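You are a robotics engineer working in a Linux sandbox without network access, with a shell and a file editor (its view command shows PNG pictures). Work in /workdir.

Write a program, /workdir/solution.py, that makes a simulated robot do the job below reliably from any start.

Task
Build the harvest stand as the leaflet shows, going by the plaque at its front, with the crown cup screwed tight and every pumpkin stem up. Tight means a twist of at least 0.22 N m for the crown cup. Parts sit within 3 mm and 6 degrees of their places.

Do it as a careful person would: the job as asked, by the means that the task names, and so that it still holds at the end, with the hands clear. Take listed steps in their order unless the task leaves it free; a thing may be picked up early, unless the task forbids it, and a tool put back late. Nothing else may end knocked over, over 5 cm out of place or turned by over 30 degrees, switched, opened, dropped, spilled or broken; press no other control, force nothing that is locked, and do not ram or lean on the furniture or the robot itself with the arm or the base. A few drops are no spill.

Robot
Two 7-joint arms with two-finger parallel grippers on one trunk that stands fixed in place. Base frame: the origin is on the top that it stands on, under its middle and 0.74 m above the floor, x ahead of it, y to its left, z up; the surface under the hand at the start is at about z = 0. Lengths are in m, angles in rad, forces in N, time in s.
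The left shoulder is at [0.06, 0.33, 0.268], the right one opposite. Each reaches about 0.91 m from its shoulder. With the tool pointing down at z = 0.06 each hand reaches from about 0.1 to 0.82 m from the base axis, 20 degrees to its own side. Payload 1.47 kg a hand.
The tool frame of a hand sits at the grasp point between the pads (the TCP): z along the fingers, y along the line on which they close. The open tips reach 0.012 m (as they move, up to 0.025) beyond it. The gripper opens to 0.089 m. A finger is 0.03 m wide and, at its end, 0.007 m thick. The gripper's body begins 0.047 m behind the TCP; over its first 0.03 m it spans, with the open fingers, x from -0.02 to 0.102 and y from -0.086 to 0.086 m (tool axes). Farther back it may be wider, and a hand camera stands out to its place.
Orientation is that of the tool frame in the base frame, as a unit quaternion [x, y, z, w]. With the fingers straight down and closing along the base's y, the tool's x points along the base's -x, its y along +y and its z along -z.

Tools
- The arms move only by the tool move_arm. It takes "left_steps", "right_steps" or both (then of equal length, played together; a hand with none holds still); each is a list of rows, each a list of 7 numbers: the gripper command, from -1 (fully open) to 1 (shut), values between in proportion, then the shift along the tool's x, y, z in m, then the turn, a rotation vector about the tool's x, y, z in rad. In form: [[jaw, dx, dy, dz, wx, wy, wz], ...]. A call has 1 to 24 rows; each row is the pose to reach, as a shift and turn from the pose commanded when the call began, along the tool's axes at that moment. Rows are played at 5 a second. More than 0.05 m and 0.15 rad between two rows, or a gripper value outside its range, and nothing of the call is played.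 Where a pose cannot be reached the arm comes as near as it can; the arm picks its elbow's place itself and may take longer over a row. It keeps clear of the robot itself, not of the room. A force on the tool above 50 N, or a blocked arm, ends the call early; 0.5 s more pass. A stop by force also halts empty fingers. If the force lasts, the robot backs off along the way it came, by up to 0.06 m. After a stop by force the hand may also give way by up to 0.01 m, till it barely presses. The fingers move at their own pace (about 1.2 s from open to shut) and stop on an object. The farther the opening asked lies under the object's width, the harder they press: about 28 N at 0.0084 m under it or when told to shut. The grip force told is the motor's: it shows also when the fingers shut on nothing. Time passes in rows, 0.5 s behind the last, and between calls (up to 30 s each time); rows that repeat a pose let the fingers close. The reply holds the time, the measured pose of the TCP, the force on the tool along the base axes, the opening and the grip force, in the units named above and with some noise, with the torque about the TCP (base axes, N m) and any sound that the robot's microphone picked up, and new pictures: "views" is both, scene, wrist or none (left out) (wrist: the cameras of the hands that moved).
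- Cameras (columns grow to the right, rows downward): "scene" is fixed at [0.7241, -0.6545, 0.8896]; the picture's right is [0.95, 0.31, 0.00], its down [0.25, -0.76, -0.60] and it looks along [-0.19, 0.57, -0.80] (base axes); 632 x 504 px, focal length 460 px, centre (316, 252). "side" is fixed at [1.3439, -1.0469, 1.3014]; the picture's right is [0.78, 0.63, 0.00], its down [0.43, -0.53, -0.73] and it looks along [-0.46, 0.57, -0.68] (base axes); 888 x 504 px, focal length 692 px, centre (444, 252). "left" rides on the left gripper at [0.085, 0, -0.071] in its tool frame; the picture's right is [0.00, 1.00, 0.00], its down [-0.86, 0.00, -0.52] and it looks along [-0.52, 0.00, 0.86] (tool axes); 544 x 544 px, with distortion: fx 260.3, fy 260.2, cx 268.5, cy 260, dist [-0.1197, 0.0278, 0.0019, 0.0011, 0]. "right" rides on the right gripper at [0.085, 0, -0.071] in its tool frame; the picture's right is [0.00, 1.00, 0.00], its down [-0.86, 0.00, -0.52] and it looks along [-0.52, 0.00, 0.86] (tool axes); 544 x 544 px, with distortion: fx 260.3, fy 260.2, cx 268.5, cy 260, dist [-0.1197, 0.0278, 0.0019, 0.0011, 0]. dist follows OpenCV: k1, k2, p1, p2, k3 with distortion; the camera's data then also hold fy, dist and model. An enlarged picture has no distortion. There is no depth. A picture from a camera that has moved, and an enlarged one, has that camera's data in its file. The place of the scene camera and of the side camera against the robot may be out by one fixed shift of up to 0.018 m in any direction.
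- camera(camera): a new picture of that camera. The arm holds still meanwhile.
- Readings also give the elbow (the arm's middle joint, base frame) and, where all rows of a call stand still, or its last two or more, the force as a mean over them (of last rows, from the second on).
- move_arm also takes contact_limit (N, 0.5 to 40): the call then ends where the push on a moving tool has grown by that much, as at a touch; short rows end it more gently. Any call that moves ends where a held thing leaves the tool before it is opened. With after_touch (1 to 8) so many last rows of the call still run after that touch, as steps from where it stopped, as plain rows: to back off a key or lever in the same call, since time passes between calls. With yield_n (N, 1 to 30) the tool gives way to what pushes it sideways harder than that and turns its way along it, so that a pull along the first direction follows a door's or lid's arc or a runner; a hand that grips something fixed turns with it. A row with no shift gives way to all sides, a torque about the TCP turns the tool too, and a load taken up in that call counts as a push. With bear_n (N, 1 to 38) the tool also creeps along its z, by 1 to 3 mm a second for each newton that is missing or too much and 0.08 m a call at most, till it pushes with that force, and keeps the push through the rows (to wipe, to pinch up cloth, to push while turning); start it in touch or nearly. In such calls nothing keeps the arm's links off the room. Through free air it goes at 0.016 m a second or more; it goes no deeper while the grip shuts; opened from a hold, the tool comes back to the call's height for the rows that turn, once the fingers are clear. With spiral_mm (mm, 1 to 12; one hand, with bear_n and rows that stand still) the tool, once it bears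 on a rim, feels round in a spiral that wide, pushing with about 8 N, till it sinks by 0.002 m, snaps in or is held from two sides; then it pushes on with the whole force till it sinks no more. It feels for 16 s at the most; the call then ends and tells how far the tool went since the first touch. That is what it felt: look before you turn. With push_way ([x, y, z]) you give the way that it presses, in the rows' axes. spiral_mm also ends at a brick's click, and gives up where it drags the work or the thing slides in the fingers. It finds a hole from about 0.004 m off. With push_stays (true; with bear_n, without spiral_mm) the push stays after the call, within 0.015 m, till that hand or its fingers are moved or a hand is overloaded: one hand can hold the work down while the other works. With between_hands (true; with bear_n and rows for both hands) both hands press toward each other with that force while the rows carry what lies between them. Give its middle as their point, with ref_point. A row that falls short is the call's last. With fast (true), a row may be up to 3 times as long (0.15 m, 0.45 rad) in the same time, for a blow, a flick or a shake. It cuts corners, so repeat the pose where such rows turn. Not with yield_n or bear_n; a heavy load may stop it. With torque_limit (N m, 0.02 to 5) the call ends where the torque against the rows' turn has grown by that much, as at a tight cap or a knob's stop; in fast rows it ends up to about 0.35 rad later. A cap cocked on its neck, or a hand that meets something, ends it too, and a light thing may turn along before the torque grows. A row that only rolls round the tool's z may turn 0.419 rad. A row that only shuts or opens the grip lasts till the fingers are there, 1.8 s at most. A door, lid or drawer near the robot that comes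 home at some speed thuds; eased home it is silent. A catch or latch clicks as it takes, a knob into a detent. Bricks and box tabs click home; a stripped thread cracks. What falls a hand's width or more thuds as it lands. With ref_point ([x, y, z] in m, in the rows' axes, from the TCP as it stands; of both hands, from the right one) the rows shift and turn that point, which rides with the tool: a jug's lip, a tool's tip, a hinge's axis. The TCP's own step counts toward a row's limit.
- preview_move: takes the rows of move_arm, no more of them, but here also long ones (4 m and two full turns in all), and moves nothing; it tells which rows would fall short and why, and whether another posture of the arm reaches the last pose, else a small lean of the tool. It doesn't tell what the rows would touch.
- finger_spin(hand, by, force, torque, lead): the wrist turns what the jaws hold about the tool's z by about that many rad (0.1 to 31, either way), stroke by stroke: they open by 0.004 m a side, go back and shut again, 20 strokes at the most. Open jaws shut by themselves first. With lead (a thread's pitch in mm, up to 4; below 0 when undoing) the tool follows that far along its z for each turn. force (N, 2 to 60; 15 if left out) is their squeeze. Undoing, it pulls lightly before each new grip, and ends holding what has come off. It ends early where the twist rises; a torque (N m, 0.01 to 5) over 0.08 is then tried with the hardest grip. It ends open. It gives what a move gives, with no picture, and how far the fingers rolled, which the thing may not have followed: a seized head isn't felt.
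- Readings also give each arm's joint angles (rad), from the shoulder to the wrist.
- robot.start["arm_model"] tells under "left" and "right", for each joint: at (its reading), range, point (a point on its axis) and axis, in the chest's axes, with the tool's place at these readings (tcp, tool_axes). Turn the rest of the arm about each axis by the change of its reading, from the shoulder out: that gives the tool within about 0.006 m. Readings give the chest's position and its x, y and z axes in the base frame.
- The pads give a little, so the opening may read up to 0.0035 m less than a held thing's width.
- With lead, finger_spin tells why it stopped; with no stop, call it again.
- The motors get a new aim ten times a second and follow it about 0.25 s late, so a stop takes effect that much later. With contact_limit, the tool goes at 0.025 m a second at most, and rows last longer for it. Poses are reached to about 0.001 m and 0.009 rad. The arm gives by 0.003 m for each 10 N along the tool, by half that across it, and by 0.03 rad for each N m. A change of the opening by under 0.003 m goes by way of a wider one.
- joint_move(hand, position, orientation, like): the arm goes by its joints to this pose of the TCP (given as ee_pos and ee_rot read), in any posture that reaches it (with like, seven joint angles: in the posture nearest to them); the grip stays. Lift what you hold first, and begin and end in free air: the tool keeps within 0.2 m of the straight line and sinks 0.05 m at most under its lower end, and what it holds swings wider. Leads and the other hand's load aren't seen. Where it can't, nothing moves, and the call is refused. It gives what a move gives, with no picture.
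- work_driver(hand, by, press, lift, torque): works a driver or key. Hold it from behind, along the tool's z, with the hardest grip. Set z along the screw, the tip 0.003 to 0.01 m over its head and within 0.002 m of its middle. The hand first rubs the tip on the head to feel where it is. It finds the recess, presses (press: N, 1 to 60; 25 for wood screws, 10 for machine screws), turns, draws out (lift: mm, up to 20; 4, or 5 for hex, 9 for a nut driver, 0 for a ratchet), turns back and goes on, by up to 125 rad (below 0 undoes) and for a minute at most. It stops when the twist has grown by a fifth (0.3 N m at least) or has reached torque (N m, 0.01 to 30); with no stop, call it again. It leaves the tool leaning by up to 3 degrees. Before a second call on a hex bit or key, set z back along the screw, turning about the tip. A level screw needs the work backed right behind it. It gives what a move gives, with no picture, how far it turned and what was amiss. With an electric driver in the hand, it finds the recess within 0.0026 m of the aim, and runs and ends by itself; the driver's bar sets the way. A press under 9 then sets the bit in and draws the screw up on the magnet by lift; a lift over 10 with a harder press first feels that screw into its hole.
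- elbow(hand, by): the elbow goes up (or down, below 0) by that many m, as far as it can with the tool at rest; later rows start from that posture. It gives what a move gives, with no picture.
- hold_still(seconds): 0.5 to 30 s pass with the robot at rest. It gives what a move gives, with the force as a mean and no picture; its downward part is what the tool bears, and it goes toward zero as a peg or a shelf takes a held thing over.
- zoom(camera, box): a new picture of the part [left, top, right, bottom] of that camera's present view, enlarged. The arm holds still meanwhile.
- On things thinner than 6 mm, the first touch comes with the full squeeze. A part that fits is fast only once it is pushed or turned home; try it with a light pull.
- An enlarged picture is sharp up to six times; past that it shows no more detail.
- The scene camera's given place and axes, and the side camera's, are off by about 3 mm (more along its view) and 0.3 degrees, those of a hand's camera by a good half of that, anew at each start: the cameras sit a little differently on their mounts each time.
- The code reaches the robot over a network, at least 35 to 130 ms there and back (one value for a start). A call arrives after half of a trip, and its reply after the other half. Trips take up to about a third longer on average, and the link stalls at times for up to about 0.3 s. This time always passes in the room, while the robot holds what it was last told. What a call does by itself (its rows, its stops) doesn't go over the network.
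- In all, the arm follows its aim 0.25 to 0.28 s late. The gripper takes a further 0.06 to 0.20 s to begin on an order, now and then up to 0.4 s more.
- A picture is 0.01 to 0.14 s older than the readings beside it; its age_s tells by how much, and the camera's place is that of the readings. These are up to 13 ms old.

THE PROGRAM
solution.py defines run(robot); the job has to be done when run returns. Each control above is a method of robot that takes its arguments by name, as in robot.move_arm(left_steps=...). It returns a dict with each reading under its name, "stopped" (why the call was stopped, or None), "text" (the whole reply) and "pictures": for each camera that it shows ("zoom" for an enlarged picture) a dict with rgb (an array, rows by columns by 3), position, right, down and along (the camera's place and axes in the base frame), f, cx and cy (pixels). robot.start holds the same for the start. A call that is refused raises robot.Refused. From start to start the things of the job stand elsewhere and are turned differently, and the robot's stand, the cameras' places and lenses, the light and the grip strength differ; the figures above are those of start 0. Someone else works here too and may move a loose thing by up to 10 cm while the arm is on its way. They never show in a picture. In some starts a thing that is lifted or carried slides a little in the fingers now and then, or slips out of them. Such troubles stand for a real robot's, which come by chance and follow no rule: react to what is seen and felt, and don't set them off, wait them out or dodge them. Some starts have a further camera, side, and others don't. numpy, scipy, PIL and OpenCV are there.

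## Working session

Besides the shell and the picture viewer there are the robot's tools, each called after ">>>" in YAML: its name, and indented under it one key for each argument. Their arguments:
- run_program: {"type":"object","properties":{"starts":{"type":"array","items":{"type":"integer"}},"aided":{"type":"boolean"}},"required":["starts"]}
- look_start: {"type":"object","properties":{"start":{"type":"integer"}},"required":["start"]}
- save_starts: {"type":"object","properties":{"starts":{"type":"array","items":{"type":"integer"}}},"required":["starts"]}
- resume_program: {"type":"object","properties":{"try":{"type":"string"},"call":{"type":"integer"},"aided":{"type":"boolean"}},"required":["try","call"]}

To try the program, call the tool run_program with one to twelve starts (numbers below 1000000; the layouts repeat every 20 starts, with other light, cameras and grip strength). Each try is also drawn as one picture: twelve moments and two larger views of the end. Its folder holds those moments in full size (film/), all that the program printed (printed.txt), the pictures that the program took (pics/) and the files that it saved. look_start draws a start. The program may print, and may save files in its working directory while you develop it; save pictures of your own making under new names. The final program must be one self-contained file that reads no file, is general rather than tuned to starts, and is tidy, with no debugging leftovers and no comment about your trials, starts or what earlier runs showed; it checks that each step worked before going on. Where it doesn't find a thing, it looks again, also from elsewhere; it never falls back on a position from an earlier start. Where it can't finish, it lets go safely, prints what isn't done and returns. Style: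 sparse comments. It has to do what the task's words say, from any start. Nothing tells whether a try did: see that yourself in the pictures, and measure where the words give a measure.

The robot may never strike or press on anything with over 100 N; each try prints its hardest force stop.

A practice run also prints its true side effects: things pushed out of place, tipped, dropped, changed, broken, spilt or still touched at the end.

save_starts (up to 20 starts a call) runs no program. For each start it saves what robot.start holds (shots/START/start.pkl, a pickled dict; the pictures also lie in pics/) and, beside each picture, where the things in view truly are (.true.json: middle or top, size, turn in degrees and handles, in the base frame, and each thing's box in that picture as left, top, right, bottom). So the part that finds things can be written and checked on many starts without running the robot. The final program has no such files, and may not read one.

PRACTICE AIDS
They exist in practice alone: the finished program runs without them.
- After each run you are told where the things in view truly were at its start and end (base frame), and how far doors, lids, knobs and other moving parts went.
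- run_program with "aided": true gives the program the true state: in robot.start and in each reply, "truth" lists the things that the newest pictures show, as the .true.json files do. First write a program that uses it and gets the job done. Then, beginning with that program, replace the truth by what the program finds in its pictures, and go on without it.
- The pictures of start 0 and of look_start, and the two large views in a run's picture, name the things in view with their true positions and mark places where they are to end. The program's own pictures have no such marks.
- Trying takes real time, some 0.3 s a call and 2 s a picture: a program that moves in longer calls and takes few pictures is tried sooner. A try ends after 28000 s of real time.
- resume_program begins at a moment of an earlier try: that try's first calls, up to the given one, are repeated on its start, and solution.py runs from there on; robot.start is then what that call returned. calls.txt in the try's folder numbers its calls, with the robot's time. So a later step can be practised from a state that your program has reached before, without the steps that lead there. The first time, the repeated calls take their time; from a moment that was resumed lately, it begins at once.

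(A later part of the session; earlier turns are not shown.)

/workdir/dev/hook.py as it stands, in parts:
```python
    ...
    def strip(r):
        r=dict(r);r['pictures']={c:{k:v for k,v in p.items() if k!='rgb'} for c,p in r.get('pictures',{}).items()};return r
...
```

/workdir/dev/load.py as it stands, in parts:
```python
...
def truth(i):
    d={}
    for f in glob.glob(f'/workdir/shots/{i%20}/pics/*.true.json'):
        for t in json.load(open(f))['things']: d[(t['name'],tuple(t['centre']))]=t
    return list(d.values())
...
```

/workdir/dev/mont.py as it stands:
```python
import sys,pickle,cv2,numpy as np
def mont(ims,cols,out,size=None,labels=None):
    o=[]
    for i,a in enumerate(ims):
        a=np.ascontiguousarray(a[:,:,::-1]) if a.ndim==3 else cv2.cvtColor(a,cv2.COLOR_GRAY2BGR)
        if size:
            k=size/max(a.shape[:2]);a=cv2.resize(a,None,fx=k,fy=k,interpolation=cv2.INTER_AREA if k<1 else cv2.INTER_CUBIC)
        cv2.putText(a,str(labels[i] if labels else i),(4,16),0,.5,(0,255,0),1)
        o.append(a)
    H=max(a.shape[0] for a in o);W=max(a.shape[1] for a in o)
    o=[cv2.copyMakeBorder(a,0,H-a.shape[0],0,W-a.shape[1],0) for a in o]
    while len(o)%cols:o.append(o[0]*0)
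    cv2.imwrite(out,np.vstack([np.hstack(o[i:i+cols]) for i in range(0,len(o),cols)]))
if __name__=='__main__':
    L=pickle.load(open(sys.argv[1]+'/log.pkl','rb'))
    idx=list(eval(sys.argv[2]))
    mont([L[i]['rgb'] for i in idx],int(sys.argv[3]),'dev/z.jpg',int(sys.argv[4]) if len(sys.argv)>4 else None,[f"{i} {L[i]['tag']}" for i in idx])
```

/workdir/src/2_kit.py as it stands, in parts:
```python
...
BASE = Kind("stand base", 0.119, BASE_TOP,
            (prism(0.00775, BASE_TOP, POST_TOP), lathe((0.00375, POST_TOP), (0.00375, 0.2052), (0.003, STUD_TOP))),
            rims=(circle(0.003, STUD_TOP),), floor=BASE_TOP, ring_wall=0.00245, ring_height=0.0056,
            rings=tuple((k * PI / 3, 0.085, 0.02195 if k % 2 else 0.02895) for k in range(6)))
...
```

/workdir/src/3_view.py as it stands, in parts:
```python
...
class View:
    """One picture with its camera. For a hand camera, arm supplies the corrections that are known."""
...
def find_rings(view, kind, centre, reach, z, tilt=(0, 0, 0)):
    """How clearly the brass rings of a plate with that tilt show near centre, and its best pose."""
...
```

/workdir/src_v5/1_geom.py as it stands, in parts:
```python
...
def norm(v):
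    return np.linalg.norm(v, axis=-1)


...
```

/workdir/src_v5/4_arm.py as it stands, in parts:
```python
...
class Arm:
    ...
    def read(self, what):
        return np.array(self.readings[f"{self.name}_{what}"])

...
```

>>> run_program:
  starts: [80,81,82,83,84,85,86,87,88,97]

```text
start 80: the program ran to its end; ended at 1053 s after 673 calls; force stops 0; side effects: none; picture: runs/036_start80/film.png
truly, at the start (base frame, m): stand base middle [0.475, -0.045, 0.103], turned 90.0 degrees; thumb pot middle [0.586, -0.462, 0.031], turned 94.0 degrees; thyme plug middle [0.497, -0.467, 0.049], turned 94.0 degrees; baby pumpkin middle [0.397, -0.474, 0.029], turned 94.0 degrees; thumb pot middle [0.58, -0.367, 0.031], turned 94.0 degrees; thyme plug middle [0.491, -0.372, 0.049], turned 94.0 degrees; baby pumpkin middle [0.391, -0.379, 0.029], turned 134.0 degrees; thumb pot middle [0.574, -0.272, 0.031], turned 94.0 degrees; thyme plug middle [0.485, -0.278, 0.049], turned 94.0 degrees; baby pumpkin middle [0.385, -0.284, 0.029], turned 174.0 degrees; long spacer middle [0.347, 0.382, 0.056], turned 90.0 degrees; short spacer middle [0.417, 0.382, 0.033], turned 90.0 degrees; round deck middle [0.404, 0.242, 0.02], turned 90.0 degrees; candle cup middle [0.522, 0.157, 0.019], turned 90.0 degrees; beeswax candle middle [0.522, 0.305, 0.031], turned 90.0 degrees; candle cup middle [0.522, 0.232, 0.019], turned 90.0 degrees
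truly, at the end (base frame, m): stand base middle [0.475, -0.045, 0.103], turned 90.0 degrees; thumb pot middle [0.517, -0.119, 0.047], turned 85.0 degrees; thyme plug middle [0.517, -0.118, 0.07], turned 92.0 degrees; baby pumpkin middle [0.431, -0.117, 0.045], turned 64.0 degrees; thumb pot middle [0.389, -0.045, 0.047], turned 153.0 degrees; thyme plug middle [0.389, -0.045, 0.07], turned 170.0 degrees; baby pumpkin middle [0.434, 0.027, 0.045], turned -137.0 degrees; thumb pot middle [0.516, 0.028, 0.047], turned 85.0 degrees; thyme plug middle [0.517, 0.028, 0.07], turned 73.0 degrees; baby pumpkin middle [0.558, -0.046, 0.045], turned 114.0 degrees; long spacer middle [0.475, -0.045, 0.071], turned -180.0 degrees; short spacer middle [0.475, -0.045, 0.168], turned 90.0 degrees; round deck middle [0.475, -0.045, 0.131], turned -179.0 degrees; candle cup middle [0.475, 0.009, 0.138], turned 69.0 degrees; beeswax candle middle [0.476, 0.009, 0.154], turned 69.0 degrees; candle cup middle [0.475, -0.1, 0.138], turned 52.0 degrees
The stand is built: the crown cup bore 0.29 N m, and the loose parts sit within 2.2 mm of their places.

start 81: the program ran to its end; ended at 1019 s after 636 calls; force stops 0; side effects: none; picture: runs/036_start81/film.png
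truly, at the start (base frame, m): stand base middle [0.458, -0.035, 0.103], turned 136.0 degrees; thumb pot middle [0.827, -0.271, 0.031], turned 134.0 degrees; thyme plug middle [0.763, -0.332, 0.049], turned 134.0 degrees; baby pumpkin middle [0.691, -0.402, 0.029], turned 134.0 degrees; thumb pot middle [0.761, -0.202, 0.031], turned 134.0 degrees; thyme plug middle [0.697, -0.264, 0.049], turned 134.0 degrees; baby pumpkin middle [0.625, -0.334, 0.029], turned 174.0 degrees; thumb pot middle [0.695, -0.134, 0.031], turned 134.0 degrees; thyme plug middle [0.631, -0.195, 0.049], turned 134.0 degrees; baby pumpkin middle [0.559, -0.265, 0.029], turned -146.0 degrees; long spacer middle [0.06, 0.152, 0.056], turned 135.0 degrees; short spacer middle [0.11, 0.202, 0.033], turned 135.0 degrees; round deck middle [0.199, 0.093, 0.02], turned 135.0 degrees; candle cup middle [0.343, 0.117, 0.019], turned 135.0 degrees; beeswax candle middle [0.238, 0.221, 0.031], turned 135.0 degrees; candle cup middle [0.29, 0.17, 0.019], turned 135.0 degrees
truly, at the end (base frame, m): stand base middle [0.539, -0.016, 0.103], turned 136.0 degrees; thumb pot middle [0.622, -0.037, 0.047], turned -170.0 degrees; thyme plug middle [0.622, -0.036, 0.07], turned -135.0 degrees; baby pumpkin middle [0.563, -0.096, 0.045], turned 151.0 degrees; thumb pot middle [0.479, -0.077, 0.047], turned 130.0 degrees; thyme plug middle [0.479, -0.076, 0.07], turned 178.0 degrees; baby pumpkin middle [0.457, 0.004, 0.045], turned 20.0 degrees; thumb pot middle [0.515, 0.065, 0.047], turned 109.0 degrees; thyme plug middle [0.515, 0.066, 0.07], turned -143.0 degrees; baby pumpkin middle [0.599, 0.046, 0.045], turned 179.0 degrees; long spacer middle [0.539, -0.016, 0.071], turned -44.0 degrees; short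 spacer middle [0.539, -0.017, 0.168], turned 46.0 degrees; round deck middle [0.539, -0.017, 0.131], turned 46.0 degrees; candle cup middle [0.5, 0.021, 0.138], turned 111.0 degrees; beeswax candle middle [0.501, 0.021, 0.154], turned 111.0 degrees; candle cup middle [0.578, -0.055, 0.138], turned 101.0 degrees
The stand is built: the crown cup bore 0.30 N m, and the loose parts sit within 2.0 mm of their places.

start 82: the program ran to its end; ended at 959 s after 584 calls; force stops 0; side effects: none; picture: runs/036_start82/film.png
truly, at the start (base frame, m): stand base middle [0.487, -0.04, 0.103], turned 90.0 degrees; thumb pot middle [0.594, -0.448, 0.031], turned 95.0 degrees; thyme plug middle [0.505, -0.456, 0.049], turned 95.0 degrees; baby pumpkin middle [0.405, -0.465, 0.029], turned 95.0 degrees; thumb pot middle [0.585, -0.354, 0.031], turned 95.0 degrees; thyme plug middle [0.496, -0.361, 0.049], turned 95.0 degrees; baby pumpkin middle [0.396, -0.371, 0.029], turned 135.0 degrees; thumb pot middle [0.577, -0.259, 0.031], turned 95.0 degrees; thyme plug middle [0.488, -0.267, 0.049], turned 95.0 degrees; baby pumpkin middle [0.388, -0.276, 0.029], turned 175.0 degrees; long spacer middle [0.346, 0.364, 0.056], turned 90.0 degrees; short spacer middle [0.416, 0.364, 0.033], turned 90.0 degrees; round deck middle [0.403, 0.224, 0.02], turned 90.0 degrees; candle cup middle [0.521, 0.139, 0.019], turned 90.0 degrees; beeswax candle middle [0.521, 0.287, 0.031], turned 90.0 degrees; candle cup middle [0.521, 0.214, 0.019], turned 90.0 degrees
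truly, at the end (base frame, m): stand base middle [0.487, -0.04, 0.103], turned 90.0 degrees; thumb pot middle [0.53, -0.113, 0.047], turned 85.0 degrees; thyme plug middle [0.53, -0.112, 0.07], turned 94.0 degrees; baby pumpkin middle [0.445, -0.114, 0.045], turned -4.0 degrees; thumb pot middle [0.402, -0.042, 0.047], turned 155.0 degrees; thyme plug middle [0.403, -0.042, 0.07], turned 167.0 degrees; baby pumpkin middle [0.444, 0.032, 0.045], turned -145.0 degrees; thumb pot middle [0.528, 0.033, 0.047], turned 86.0 degrees; thyme plug middle [0.53, 0.034, 0.07], turned 75.0 degrees; baby pumpkin middle [0.571, -0.041, 0.045], turned 145.0 degrees; long spacer middle [0.487, -0.041, 0.071], turned -180.0 degrees; short spacer middle [0.487, -0.04, 0.168], turned 91.0 degrees; round deck middle [0.487, -0.041, 0.131], turned -179.0 degrees; candle cup middle [0.487, 0.015, 0.138], turned 70.0 degrees; beeswax candle middle [0.487, 0.015, 0.154], turned 69.0 degrees; candle cup middle [0.488, -0.094, 0.138], turned 51.0 degrees
The stand is built: the crown cup bore 0.41 N m, and the loose parts sit within 1.5 mm of their places.

start 83: the program ran to its end; ended at 1177 s after 724 calls; force stops 0; side effects: none; picture: runs/036_start83/film.png
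truly, at the start (base frame, m): stand base middle [0.507, -0.046, 0.103], turned 89.0 degrees; thumb pot middle [0.604, -0.439, 0.031], turned 93.0 degrees; thyme plug middle [0.515, -0.444, 0.049], turned 93.0 degrees; baby pumpkin middle [0.414, -0.45, 0.029], turned 93.0 degrees; thumb pot middle [0.599, -0.344, 0.031], turned 93.0 degrees; thyme plug middle [0.51, -0.349, 0.049], turned 93.0 degrees; baby pumpkin middle [0.409, -0.355, 0.029], turned 133.0 degrees; thumb pot middle [0.593, -0.25, 0.031], turned 93.0 degrees; thyme plug middle [0.504, -0.254, 0.049], turned 93.0 degrees; baby pumpkin middle [0.404, -0.26, 0.029], turned 173.0 degrees; long spacer middle [0.354, 0.368, 0.056], turned 90.0 degrees; short spacer middle [0.424, 0.367, 0.033], turned 90.0 degrees; round deck middle [0.411, 0.228, 0.02], turned 90.0 degrees; candle cup middle [0.528, 0.142, 0.019], turned 90.0 degrees; beeswax candle middle [0.529, 0.29, 0.031], turned 90.0 degrees; candle cup middle [0.529, 0.217, 0.019], turned 90.0 degrees
truly, at the end (base frame, m): stand base middle [0.507, -0.046, 0.103], turned 89.0 degrees; thumb pot middle [0.547, -0.121, 0.047], turned 84.0 degrees; thyme plug middle [0.549, -0.12, 0.07], turned 85.0 degrees; baby pumpkin middle [0.463, -0.119, 0.045], turned -7.0 degrees; thumb pot middle [0.421, -0.045, 0.047], turned 152.0 degrees; thyme plug middle [0.421, -0.043, 0.07], turned 163.0 degrees; baby pumpkin middle [0.465, 0.03, 0.045], turned -144.0 degrees; thumb pot middle [0.55, 0.026, 0.047], turned 82.0 degrees; thyme plug middle [0.551, 0.025, 0.07], turned 68.0 degrees; baby pumpkin middle [0.59, -0.048, 0.045], turned -34.0 degrees; long spacer middle [0.507, -0.047, 0.071], turned 179.0 degrees; short spacer middle [0.507, -0.047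, 0.168], turned 89.0 degrees; round deck middle [0.507, -0.046, 0.131], turned 179.0 degrees; candle cup middle [0.508, 0.009, 0.138], turned 38.0 degrees; beeswax candle middle [0.508, 0.009, 0.154], turned 68.0 degrees; candle cup middle [0.506, -0.1, 0.138], turned 139.0 degrees
the right hand is empty; trying again
the candle cup is not where it was; trying again
the left hand is empty; trying again
The stand is built: the crown cup bore 0.31 N m, and the loose parts sit within 2.2 mm of their places.

start 84: the program ran to its end; ended at 910 s after 571 calls; force stops 0; side effects: none; picture: runs/036_start84/film.png
truly, at the start (base frame, m): stand base middle [0.482, -0.047, 0.103], turned 91.0 degrees; thumb pot middle [0.582, -0.43, 0.031], turned 92.0 degrees; thyme plug middle [0.493, -0.433, 0.049], turned 92.0 degrees; baby pumpkin middle [0.393, -0.437, 0.029], turned 92.0 degrees; thumb pot middle [0.579, -0.335, 0.031], turned 92.0 degrees; thyme plug middle [0.49, -0.338, 0.049], turned 92.0 degrees; baby pumpkin middle [0.389, -0.342, 0.029], turned 132.0 degrees; thumb pot middle [0.575, -0.24, 0.031], turned 92.0 degrees; thyme plug middle [0.486, -0.243, 0.049], turned 92.0 degrees; baby pumpkin middle [0.386, -0.247, 0.029], turned 172.0 degrees; long spacer middle [0.368, 0.377, 0.056], turned 86.0 degrees; short spacer middle [0.438, 0.372, 0.033], turned 86.0 degrees; round deck middle [0.414, 0.233, 0.02], turned 86.0 degrees; candle cup middle [0.526, 0.14, 0.019], turned 86.0 degrees; beeswax candle middle [0.537, 0.287, 0.031], turned 86.0 degrees; candle cup middle [0.531, 0.215, 0.019], turned 86.0 degrees
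truly, at the end (base frame, m): stand base middle [0.482, -0.047, 0.103], turned 91.0 degrees; thumb pot middle [0.526, -0.121, 0.047], turned 85.0 degrees; thyme plug middle [0.528, -0.121, 0.07], turned 86.0 degrees; baby pumpkin middle [0.442, -0.12, 0.045], turned -3.0 degrees; thumb pot middle [0.397, -0.049, 0.047], turned 133.0 degrees; thyme plug middle [0.398, -0.049, 0.07], turned 163.0 degrees; baby pumpkin middle [0.44, 0.025, 0.045], turned -137.0 degrees; thumb pot middle [0.524, 0.026, 0.047], turned 87.0 degrees; thyme plug middle [0.526, 0.025, 0.07], turned 72.0 degrees; baby pumpkin middle [0.566, -0.046, 0.045], turned 143.0 degrees; long spacer middle [0.483, -0.047, 0.071], turned -179.0 degrees; short spacer middle [0.482, -0.048, 0.168], turned 91.0 degrees; round deck middle [0.483, -0.048, 0.131], turned -179.0 degrees; candle cup middle [0.482, 0.007, 0.138], turned 66.0 degrees; beeswax candle middle [0.482, 0.007, 0.154], turned 65.0 degrees; candle cup middle [0.484, -0.101, 0.138], turned 56.0 degrees
The stand is built: the crown cup bore 0.35 N m, and the loose parts sit within 2.2 mm of their places.

start 85: the program ran to its end; ended at 981 s after 614 calls; force stops 0; side effects: none; picture: runs/036_start85/film.png
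truly, at the start (base frame, m): stand base middle [0.49, -0.045, 0.103], turned 88.0 degrees; thumb pot middle [0.593, -0.436, 0.031], turned 92.0 degrees; thyme plug middle [0.504, -0.439, 0.049], turned 92.0 degrees; baby pumpkin middle [0.403, -0.442, 0.029], turned 92.0 degrees; thumb pot middle [0.59, -0.341, 0.031], turned 92.0 degrees; thyme plug middle [0.501, -0.344, 0.049], turned 92.0 degrees; baby pumpkin middle [0.401, -0.347, 0.029], turned 132.0 degrees; thumb pot middle [0.588, -0.246, 0.031], turned 92.0 degrees; thyme plug middle [0.499, -0.249, 0.049], turned 92.0 degrees; baby pumpkin middle [0.398, -0.251, 0.029], turned 172.0 degrees; long spacer middle [0.351, 0.363, 0.056], turned 93.0 degrees; short spacer middle [0.421, 0.366, 0.033], turned 93.0 degrees; round deck middle [0.414, 0.225, 0.02], turned 93.0 degrees; candle cup middle [0.536, 0.146, 0.019], turned 93.0 degrees; beeswax candle middle [0.529, 0.293, 0.031], turned 93.0 degrees; candle cup middle [0.533, 0.221, 0.019], turned 93.0 degrees
truly, at the end (base frame, m): stand base middle [0.49, -0.045, 0.103], turned 88.0 degrees; thumb pot middle [0.53, -0.12, 0.047], turned 80.0 degrees; thyme plug middle [0.532, -0.119, 0.07], turned 83.0 degrees; baby pumpkin middle [0.445, -0.116, 0.045], turned 59.0 degrees; thumb pot middle [0.404, -0.043, 0.047], turned 130.0 degrees; thyme plug middle [0.404, -0.04, 0.07], turned 160.0 degrees; baby pumpkin middle [0.45, 0.029, 0.045], turned -141.0 degrees; thumb pot middle [0.534, 0.028, 0.047], turned 81.0 degrees; thyme plug middle [0.535, 0.029, 0.07], turned 152.0 degrees; baby pumpkin middle [0.575, -0.047, 0.045], turned 120.0 degrees; long spacer middle [0.49, -0.045, 0.071], turned 179.0 degrees; short spacer middle [0.49,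 -0.045, 0.168], turned 89.0 degrees; round deck middle [0.49, -0.045, 0.131], turned 179.0 degrees; candle cup middle [0.492, 0.011, 0.138], turned 64.0 degrees; beeswax candle middle [0.492, 0.011, 0.154], turned 42.0 degrees; candle cup middle [0.489, -0.098, 0.138], turned 51.0 degrees
The stand is built: the crown cup bore 0.31 N m, and the loose parts sit within 1.8 mm of their places.

start 86: the program ran to its end; ended at 1313 s after 740 calls; force stops 0; side effects: none; picture: runs/036_start86/film.png
truly, at the start (base frame, m): stand base middle [0.503, -0.048, 0.103], turned 88.0 degrees; thumb pot middle [0.588, -0.482, 0.031], turned 87.0 degrees; thyme plug middle [0.499, -0.476, 0.049], turned 87.0 degrees; baby pumpkin middle [0.398, -0.471, 0.029], turned 87.0 degrees; thumb pot middle [0.593, -0.387, 0.031], turned 87.0 degrees; thyme plug middle [0.504, -0.381, 0.049], turned 87.0 degrees; baby pumpkin middle [0.404, -0.375, 0.029], turned 127.0 degrees; thumb pot middle [0.599, -0.292, 0.031], turned 87.0 degrees; thyme plug middle [0.51, -0.286, 0.049], turned 87.0 degrees; baby pumpkin middle [0.41, -0.28, 0.029], turned 167.0 degrees; long spacer middle [0.346, 0.379, 0.056], turned 91.0 degrees; short spacer middle [0.416, 0.381, 0.033], turned 91.0 degrees; round deck middle [0.406, 0.241, 0.02], turned 91.0 degrees; candle cup middle [0.526, 0.158, 0.019], turned 91.0 degrees; beeswax candle middle [0.522, 0.306, 0.031], turned 91.0 degrees; candle cup middle [0.524, 0.233, 0.019], turned 91.0 degrees
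truly, at the end (base frame, m): stand base middle [0.503, -0.048, 0.103], turned 88.0 degrees; thumb pot middle [0.543, -0.122, 0.047], turned 83.0 degrees; thyme plug middle [0.543, -0.122, 0.07], turned 50.0 degrees; baby pumpkin middle [0.458, -0.119, 0.045], turned 53.0 degrees; thumb pot middle [0.419, -0.043, 0.047], turned 145.0 degrees; thyme plug middle [0.42, -0.043, 0.07], turned 168.0 degrees; baby pumpkin middle [0.464, 0.028, 0.045], turned -146.0 degrees; thumb pot middle [0.55, 0.024, 0.047], turned 88.0 degrees; thyme plug middle [0.549, 0.025, 0.07], turned 101.0 degrees; baby pumpkin middle [0.588, -0.051, 0.045], turned 104.0 degrees; long spacer middle [0.503, -0.048, 0.071], turned 178.0 degrees; short spacer middle [0.503, -0.048, 0.168], turned 88.0 degrees; round deck middle [0.503, -0.048, 0.131], turned 88.0 degrees; candle cup middle [0.505, 0.007, 0.138], turned 61.0 degrees; beeswax candle middle [0.506, 0.006, 0.154], turned 41.0 degrees; candle cup middle [0.5, -0.102, 0.138], turned 61.0 degrees
the left hand is empty; trying again
the left hand is empty; trying again
the left hand is empty; trying again
The stand is built: the crown cup bore 0.40 N m, and the loose parts sit within 1.7 mm of their places.

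start 87: the program ran to its end; ended at 967 s after 581 calls; force stops 0; side effects: none; picture: runs/036_start87/film.png
truly, at the start (base frame, m): stand base middle [0.453, -0.045, 0.103], turned 95.0 degrees; thumb pot middle [0.595, -0.444, 0.031], turned 93.0 degrees; thyme plug middle [0.506, -0.449, 0.049], turned 93.0 degrees; baby pumpkin middle [0.406, -0.454, 0.029], turned 93.0 degrees; thumb pot middle [0.59, -0.35, 0.031], turned 93.0 degrees; thyme plug middle [0.501, -0.354, 0.049], turned 93.0 degrees; baby pumpkin middle [0.401, -0.359, 0.029], turned 133.0 degrees; thumb pot middle [0.585, -0.255, 0.031], turned 93.0 degrees; thyme plug middle [0.496, -0.259, 0.049], turned 93.0 degrees; baby pumpkin middle [0.396, -0.264, 0.029], turned 173.0 degrees; long spacer middle [0.35, 0.365, 0.056], turned 90.0 degrees; short spacer middle [0.42, 0.365, 0.033], turned 90.0 degrees; round deck middle [0.407, 0.225, 0.02], turned 90.0 degrees; candle cup middle [0.525, 0.14, 0.019], turned 90.0 degrees; beeswax candle middle [0.525, 0.288, 0.031], turned 90.0 degrees; candle cup middle [0.525, 0.215, 0.019], turned 90.0 degrees
truly, at the end (base frame, m): stand base middle [0.453, -0.045, 0.103], turned 95.0 degrees; thumb pot middle [0.502, -0.114, 0.047], turned 89.0 degrees; thyme plug middle [0.504, -0.112, 0.07], turned 90.0 degrees; baby pumpkin middle [0.417, -0.121, 0.045], turned -2.0 degrees; thumb pot middle [0.368, -0.051, 0.047], turned 157.0 degrees; thyme plug middle [0.367, -0.049, 0.07], turned 168.0 degrees; baby pumpkin middle [0.404, 0.026, 0.045], turned -141.0 degrees; thumb pot middle [0.49, 0.033, 0.047], turned 88.0 degrees; thyme plug middle [0.492, 0.034, 0.07], turned 88.0 degrees; baby pumpkin middle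 [0.538, -0.038, 0.045], turned 138.0 degrees; long spacer middle [0.454, -0.045, 0.071], turned 95.0 degrees; short spacer middle [0.453, -0.044, 0.168], turned 95.0 degrees; round deck middle [0.453, -0.044, 0.131], turned 95.0 degrees; candle cup middle [0.448, 0.01, 0.138], turned 74.0 degrees; beeswax candle middle [0.449, 0.01, 0.154], turned 74.0 degrees; candle cup middle [0.458, -0.099, 0.138], turned 66.0 degrees
The stand is built: the crown cup bore 0.36 N m, and the loose parts sit within 1.5 mm of their places.

start 88: the program ran to its end; ended at 1085 s after 711 calls; force stops 0; side effects: none; picture: runs/036_start88/film.png
truly, at the start (base frame, m): stand base middle [0.457, -0.042, 0.103], turned 91.0 degrees; thumb pot middle [0.598, -0.457, 0.031], turned 94.0 degrees; thyme plug middle [0.509, -0.463, 0.049], turned 94.0 degrees; baby pumpkin middle [0.409, -0.47, 0.029], turned 94.0 degrees; thumb pot middle [0.592, -0.362, 0.031], turned 94.0 degrees; thyme plug middle [0.503, -0.368, 0.049], turned 94.0 degrees; baby pumpkin middle [0.403, -0.375, 0.029], turned 134.0 degrees; thumb pot middle [0.585, -0.267, 0.031], turned 94.0 degrees; thyme plug middle [0.496, -0.273, 0.049], turned 94.0 degrees; baby pumpkin middle [0.396, -0.28, 0.029], turned 174.0 degrees; long spacer middle [0.347, 0.383, 0.056], turned 91.0 degrees; short spacer middle [0.417, 0.384, 0.033], turned 91.0 degrees; round deck middle [0.405, 0.244, 0.02], turned 91.0 degrees; candle cup middle [0.524, 0.16, 0.019], turned 91.0 degrees; beeswax candle middle [0.523, 0.308, 0.031], turned 91.0 degrees; candle cup middle [0.523, 0.235, 0.019], turned 91.0 degrees
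truly, at the end (base frame, m): stand base middle [0.457, -0.042, 0.103], turned 91.0 degrees; thumb pot middle [0.502, -0.115, 0.047], turned 76.0 degrees; thyme plug middle [0.503, -0.113, 0.07], turned 97.0 degrees; baby pumpkin middle [0.415, -0.116, 0.045], turned -5.0 degrees; thumb pot middle [0.372, -0.043, 0.047], turned 154.0 degrees; thyme plug middle [0.371, -0.041, 0.07], turned 165.0 degrees; baby pumpkin middle [0.414, 0.031, 0.045], turned -66.0 degrees; thumb pot middle [0.498, 0.034, 0.047], turned 84.0 degrees; thyme plug middle [0.499, 0.034, 0.07], turned 77.0 degrees; baby pumpkin middle [0.542, -0.04, 0.045], turned 123.0 degrees; long spacer middle [0.457, -0.041, 0.071], turned -180.0 degrees; short spacer middle [0.456, -0.042, 0.168], turned 91.0 degrees; round deck middle [0.457, -0.042, 0.131], turned -180.0 degrees; candle cup middle [0.457, 0.013, 0.138], turned 71.0 degrees; beeswax candle middle [0.457, 0.012, 0.154], turned 71.0 degrees; candle cup middle [0.459, -0.096, 0.138], turned 51.0 degrees
the thumb pot did not go down to its seat; trying again
The stand is built: the crown cup bore 0.27 N m, and the loose parts sit within 1.7 mm of their places.

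start 97: the program ran to its end; ended at 1094 s after 677 calls; force stops 0; side effects: none; picture: runs/036_start97/film.png
truly, at the start (base frame, m): stand base middle [0.437, -0.045, 0.103], turned 136.0 degrees; thumb pot middle [0.796, -0.233, 0.031], turned 139.0 degrees; thyme plug middle [0.737, -0.3, 0.049], turned 139.0 degrees; baby pumpkin middle [0.672, -0.376, 0.029], turned 139.0 degrees; thumb pot middle [0.724, -0.171, 0.031], turned 139.0 degrees; thyme plug middle [0.665, -0.238, 0.049], turned 139.0 degrees; baby pumpkin middle [0.6, -0.314, 0.029], turned 179.0 degrees; thumb pot middle [0.652, -0.108, 0.031], turned 139.0 degrees; thyme plug middle [0.593, -0.176, 0.049], turned 139.0 degrees; baby pumpkin middle [0.528, -0.252, 0.029], turned -141.0 degrees; long spacer middle [0.06, 0.152, 0.056], turned 135.0 degrees; short spacer middle [0.11, 0.202, 0.033], turned 135.0 degrees; round deck middle [0.199, 0.093, 0.02], turned 135.0 degrees; candle cup middle [0.343, 0.117, 0.019], turned 135.0 degrees; beeswax candle middle [0.238, 0.221, 0.031], turned 135.0 degrees; candle cup middle [0.29, 0.17, 0.019], turned 135.0 degrees
truly, at the end (base frame, m): stand base middle [0.437, -0.045, 0.103], turned 136.0 degrees; thumb pot middle [0.519, -0.065, 0.047], turned -173.0 degrees; thyme plug middle [0.517, -0.066, 0.07], turned -76.0 degrees; baby pumpkin middle [0.462, -0.126, 0.045], turned 6.0 degrees; thumb pot middle [0.378, -0.106, 0.047], turned 134.0 degrees; thyme plug middle [0.378, -0.104, 0.07], turned 148.0 degrees; baby pumpkin middle [0.356, -0.024, 0.045], turned -15.0 degrees; thumb pot middle [0.413, 0.038, 0.047], turned -175.0 degrees; thyme plug middle [0.414, 0.038, 0.07], turned -171.0 degrees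; baby pumpkin middle [0.495, 0.017, 0.045], turned -83.0 degrees; long spacer middle [0.438, -0.045, 0.071], turned -44.0 degrees; short spacer middle [0.437, -0.044, 0.168], turned -134.0 degrees; round deck middle [0.438, -0.045, 0.131], turned 46.0 degrees; candle cup middle [0.398, -0.006, 0.138], turned 111.0 degrees; beeswax candle middle [0.398, -0.005, 0.154], turned 110.0 degrees; candle cup middle [0.476, -0.082, 0.138], turned 91.0 degrees
The stand is built: the crown cup bore 0.30 N m, and the loose parts sit within 1.9 mm of their places.
```

```bash
cd /workdir; ls runs/036_start81 runs/036_start81/film; cat dev/fin.py; python3 -c "
from PIL import Image;print(Image.open('runs/036_start81/film.png').size)"; head -12 runs/036_start81/calls.txt; ls runs/036_start81/pics | head -12
```

```text
runs/036_start81:
calls.txt
film
film.png
pics
printed.txt
solution.py

runs/036_start81/film:
00_0s.png
01_33s.png
02_72s.png
03_111s.png
04_155s.png
05_219s.png
06_340s.png
07_475s.png
08_620s.png
09_727s.png
10_898s.png
11_1019s.png
import glob,json,sys,cv2,numpy as np
from mont import mont
d='/workdir/runs/'+sys.argv[1];fs=sorted(glob.glob(d+'/pics/*.png'));fs=fs[int(sys.argv[2]):int(sys.argv[3]) or None]
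for f in fs: print(f.split('/')[-1][:3],np.round(json.load(open(f[:-3]+'json'))['position'],2).tolist(),end='; ')
mont([cv2.imread(f)[:,:,::-1] for f in fs],int(sys.argv[4]),'z.jpg',int(sys.argv[5]),[f.split('/')[-1][:3] for f in fs])
(1280, 1000)
1 2.1 s move_arm
2 3.6 s joint_move
3 5.2 s move_arm
4 6.3 s joint_move
5 8.6 s joint_move
6 10.9 s joint_move
7 13.3 s joint_move
8 13.3 s camera
9 15.5 s joint_move
10 15.6 s zoom
11 15.6 s zoom
12 18.7 s joint_move
000_left.json
000_left.png
000_right.json
000_right.png
000_scene.json
000_scene.png
000_side.json
000_side.png
010_left.json
010_left.png
012_zoom.json
012_zoom.png
```

View /workdir/runs/036_start81/film.png

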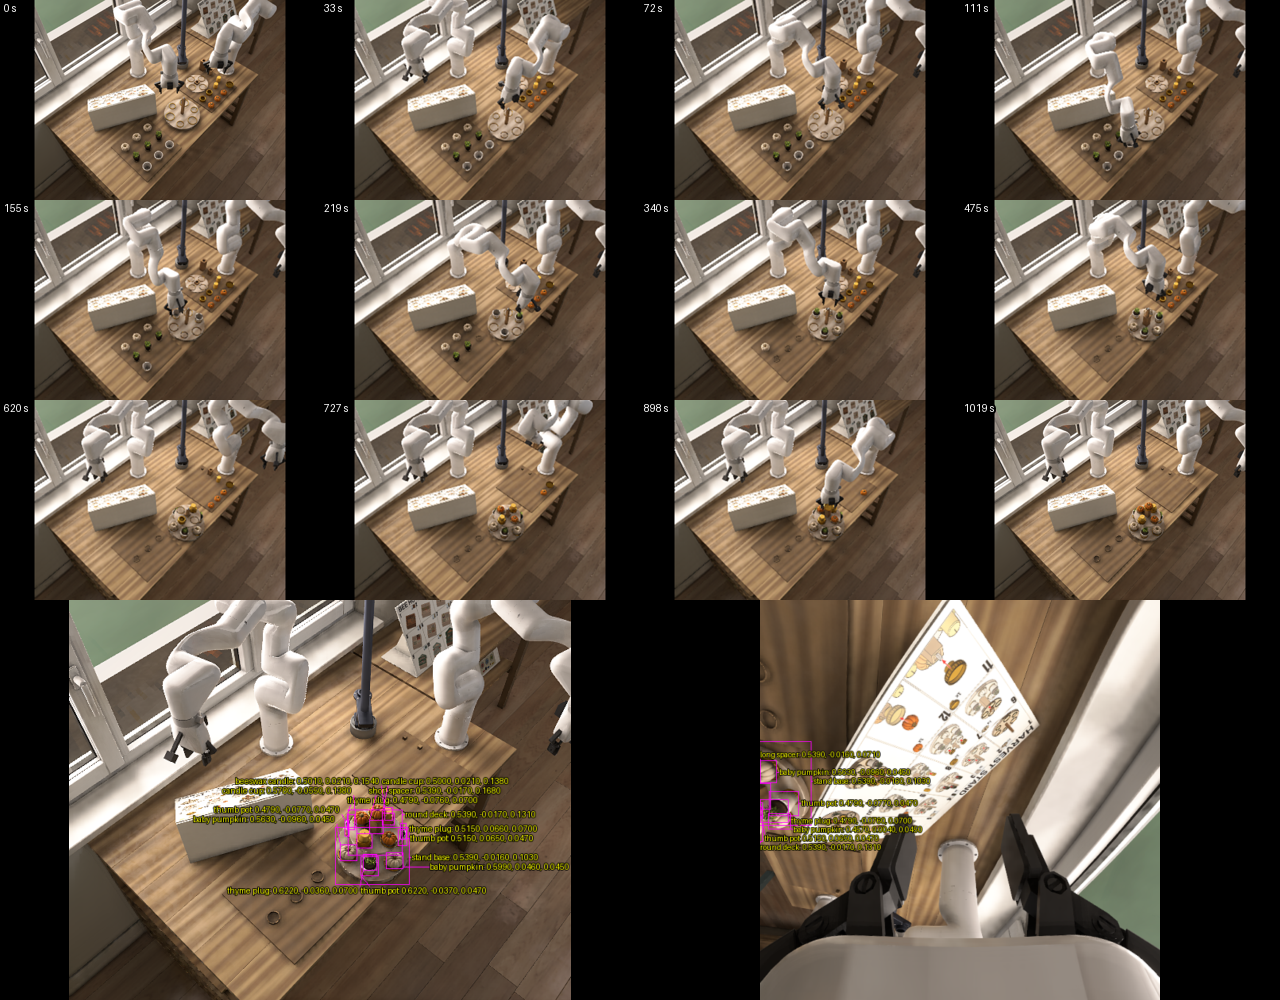

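```bash
cd /workdir/dev; cat > ends.py <<'E'
import glob,json,sys,cv2,numpy as np
from mont import mont
ims=[];lab=[]
for d in sorted(glob.glob('/workdir/runs/'+sys.argv[1]+'_*')):
    f=sorted(glob.glob(d+'/pics/*.png'),key=lambda f:int(f.split('/')[-1].split('_')[0]))[-2]
    ims.append(cv2.imread(f)[:,:,::-1]);lab.append(d.split('start')[-1])
mont(ims,4,'z.jpg',400,lab)
E
python3 ends.py 036; python3 - <<'E'
from load import *
d='/workdir/runs/036_start81/pics/'
for n in('000_left','000_right','010_left'):
    p=json.load(open(d+n+'.json'));p['rgb']=cv2.imread(d+n+'.png')[:,:,::-1]
    s,T=find_rings(View(p),BASE,[.48,-.03],.14,0.);print(n,np.array(p['position']),round(s,2),np.round(T[:3,3]*1000))
E
```

```text
000_left [0.27 0.16 0.39] 0.88 [458. -34.   0.]
000_right [ 0.36 -0.13  0.33] 0.94 [457. -34.   0.]
010_left [ 0.38 -0.07  0.41] 0.91 [458. -35.   0.]
```

View /workdir/dev/z.jpg

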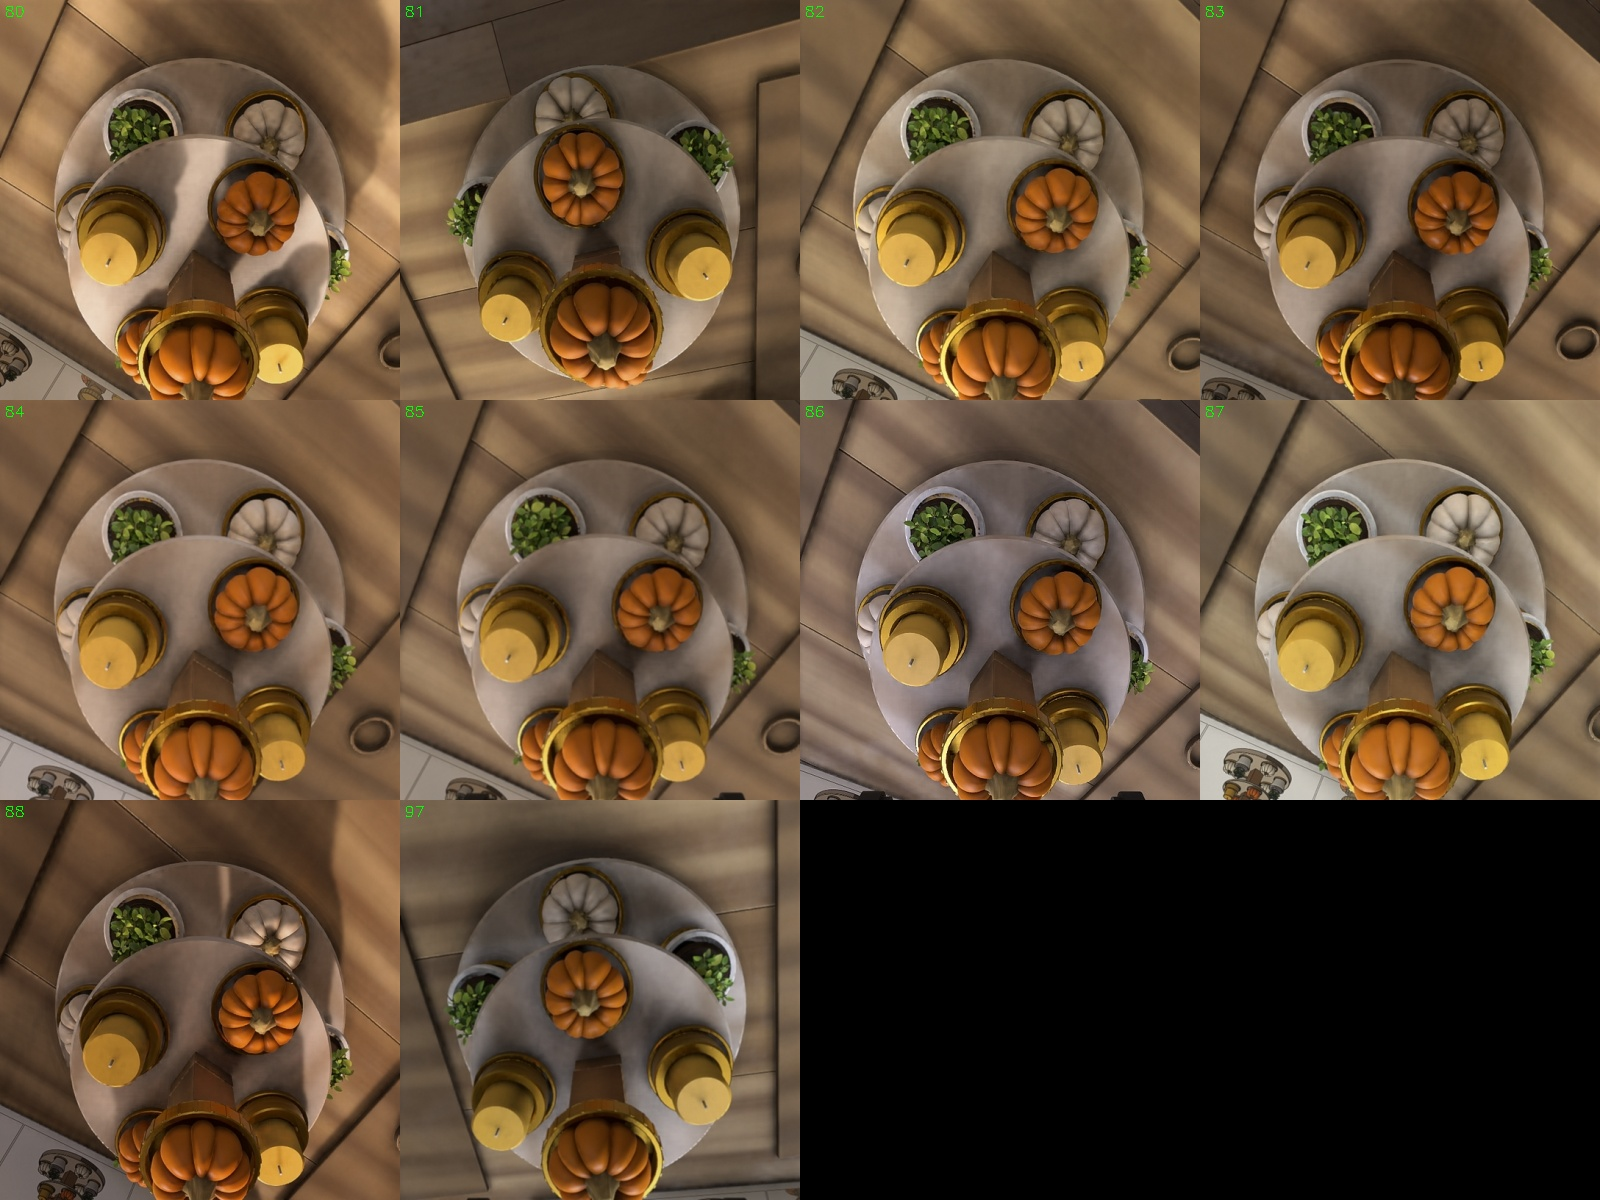

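```bash
cd /workdir/dev; sed -n 8,24p ../runs/036_start81/calls.txt | tr '\n' ';'; echo; python3 fin.py 036_start81 4 16 4 320
```

```text
8 13.3 s camera;9 15.5 s joint_move;10 15.6 s zoom;11 15.6 s zoom;12 18.7 s joint_move;13 18.8 s zoom;14 18.9 s zoom;15 21.9 s joint_move;16 22.0 s zoom;17 22.1 s zoom;18 24.6 s move_arm;19 26.9 s joint_move;20 27.0 s camera;21 27.1 s camera;22 31.7 s joint_move;23 31.8 s camera;24 33.3 s joint_move;
010 [0.38, -0.07, 0.41]; 012 [0.38, -0.07, 0.33]; 013 [0.38, -0.07, 0.33]; 016 [0.52, -0.09, 0.33]; 017 [0.52, -0.09, 0.33]; 019 [0.48, 0.05, 0.33]; 020 [0.48, 0.05, 0.33]; 024 [1.46, -0.22, 1.55]; 025 [0.55, -0.0, 0.48]; 027 [0.46, -0.06, 0.41]; 030 [0.46, -0.06, 0.33]; 031 [0.46, -0.06, 0.33]; 
```

View /workdir/dev/z.jpg

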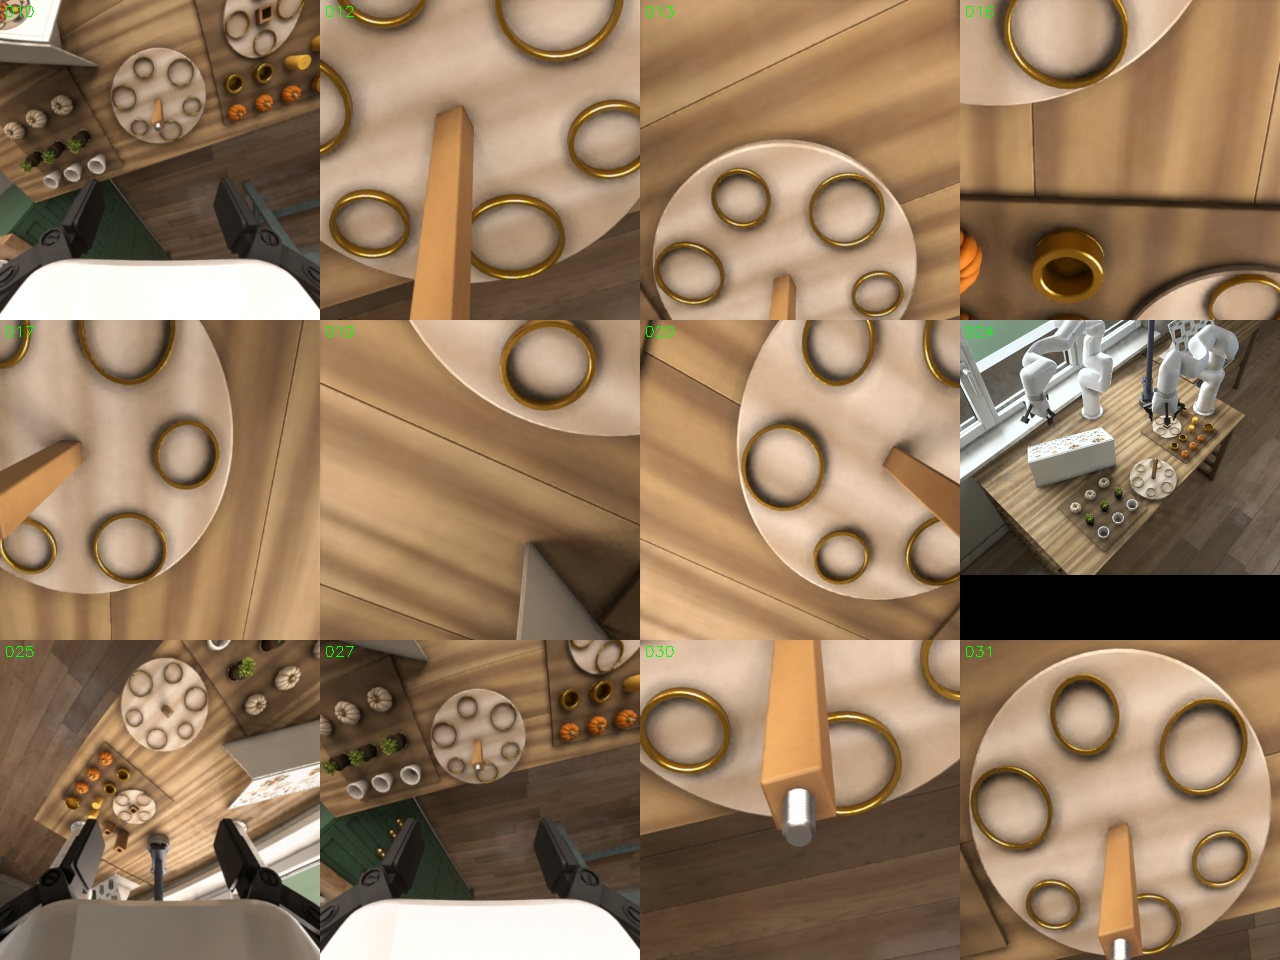

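```bash
cd /workdir/dev; cat > meas.py <<'E'
import numpy as np,sys
for l in sys.stdin.read().strip().split('\n'):
    v=np.array(l.split(),float);s,b,yaw,p=v[0],v[1:3],np.radians(v[3]-90),v[4:].reshape(-1,2)
    ring=lambda r,a:np.array([b+r*np.array([np.cos(yaw+x),np.sin(yaw+x)]) for x in np.radians(a)])
    e=lambda q,R:max(np.linalg.norm(R-x,axis=1).min() for x in q)
    print(int(s),'pot %.1f plug-in-pot %.1f plug %.1f white %.1f post %.1f cups/candle %.1f'%(e(p[0:9:3],ring(85,[60,180,300])),e(p[1:9:3],p[0:9:3]),e(p[1:9:3],ring(85,[60,180,300])),e(p[2:9:3],ring(85,[0,120,240])),e(p[9:12],b[None]),e(p[12:],ring(54.5,[90,270]))))
E
python3 meas.py <<'E'
80 475 -45 90 517 -119 517 -118 431 -117 389 -45 389 -45 434 27 516 28 517 28 558 -46 475 -45 475 -45 475 -45 475 9 476 9 475 -100
81 539 -16 136 622 -37 622 -36 563 -96 479 -77 479 -76 457 4 515 65 515 66 599 46 539 -16 539 -17 539 -17 500 21 501 21 578 -55
82 487 -40 90 530 -113 530 -112 445 -114 402 -42 403 -42 444 32 528 33 530 34 571 -41 487 -41 487 -40 487 -41 487 15 487 15 488 -94
83 507 -46 89 547 -121 549 -120 463 -119 421 -45 421 -43 465 30 550 26 551 25 590 -48 507 -47 507 -47 507 -46 508 9 508 9 506 -100
84 482 -47 91 526 -121 528 -121 442 -120 397 -49 398 -49 440 25 524 26 526 25 566 -46 483 -47 482 -48 483 -48 482 7 482 7 484 -101
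85 490 -45 88 530 -120 532 -119 445 -116 404 -43 404 -40 450 29 534 28 535 29 575 -47 490 -45 490 -45 490 -45 492 11 492 11 489 -98
86 503 -48 88 543 -122 543 -122 458 -119 419 -43 420 -43 464 28 550 24 549 25 588 -51 503 -48 503 -48 503 -48 505 7 506 6 500 -102
87 453 -45 95 502 -114 504 -112 417 -121 368 -51 367 -49 404 26 490 33 492 34 538 -38 454 -45 453 -44 453 -44 448 10 449 10 458 -99
88 457 -42 91 502 -115 503 -113 415 -116 372 -43 371 -41 414 31 498 34 499 34 542 -40 457 -41 456 -42 457 -42 457 13 457 12 459 -96
97 437 -45 136 519 -65 517 -66 462 -126 378 -106 378 -104 356 -24 413 38 414 38 495 17 438 -45 437 -44 438 -45 398 -6 398 -5 476 -82
E
python3 - <<'E'
from load import *
for t in truth(0):
    if t['name'] in('thyme plug','thumb pot'):print({k:t[k] for k in t if k!='box'})
E
```

```text
80 pot 1.6 plug-in-pot 1.0 plug 1.0 white 2.2 post 0.0 cups/candle 1.1
81 pot 1.0 plug-in-pot 1.0 plug 1.5 white 1.8 post 1.0 cups/candle 1.5
82 pot 2.0 plug-in-pot 2.2 plug 2.2 white 1.7 post 1.0 cups/candle 1.1
83 pot 1.4 plug-in-pot 2.2 plug 1.9 white 2.1 post 1.0 cups/candle 0.5
84 pot 1.6 plug-in-pot 2.2 plug 3.6 white 2.0 post 1.4 cups/candle 1.2
85 pot 1.4 plug-in-pot 3.0 plug 2.3 white 1.1 post 0.0 cups/candle 1.7
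86 pot 2.2 plug-in-pot 1.4 plug 2.8 white 1.3 post 0.0 cups/candle 1.2
87 pot 1.4 plug-in-pot 2.8 plug 3.7 white 1.4 post 1.0 cups/candle 1.0
88 pot 1.7 plug-in-pot 2.2 plug 2.9 white 0.9 post 1.0 cups/candle 1.2
97 pot 1.4 plug-in-pot 2.2 plug 2.5 white 1.7 post 1.0 cups/candle 2.2
{'name': 'thumb pot', 'centre': [0.586, -0.462, 0.031], 'size': [0.052, 0.052, 0.046], 'yaw': 94.0, 'tilt': 0, 'foot_top_z': [0.008, 0.054]}
{'name': 'thyme plug', 'centre': [0.497, -0.467, 0.049], 'size': [0.042, 0.043, 0.081], 'yaw': 94.0, 'tilt': 0, 'foot_top_z': [0.008, 0.089]}
{'name': 'thumb pot', 'centre': [0.58, -0.367, 0.031], 'size': [0.052, 0.052, 0.046], 'yaw': 94.0, 'tilt': 0, 'foot_top_z': [0.008, 0.054]}
{'name': 'thyme plug', 'centre': [0.491, -0.372, 0.049], 'size': [0.042, 0.043, 0.081], 'yaw': 94.0, 'tilt': 0, 'foot_top_z': [0.008, 0.089]}
{'name': 'thumb pot', 'centre': [0.574, -0.272, 0.031], 'size': [0.052, 0.052, 0.046], 'yaw': 94.0, 'tilt': 0, 'foot_top_z': [0.008, 0.054]}
{'name': 'thyme plug', 'centre': [0.485, -0.277, 0.049], 'size': [0.042, 0.043, 0.081], 'yaw': 94.0, 'tilt': 0, 'foot_top_z': [0.008, 0.089]}
```

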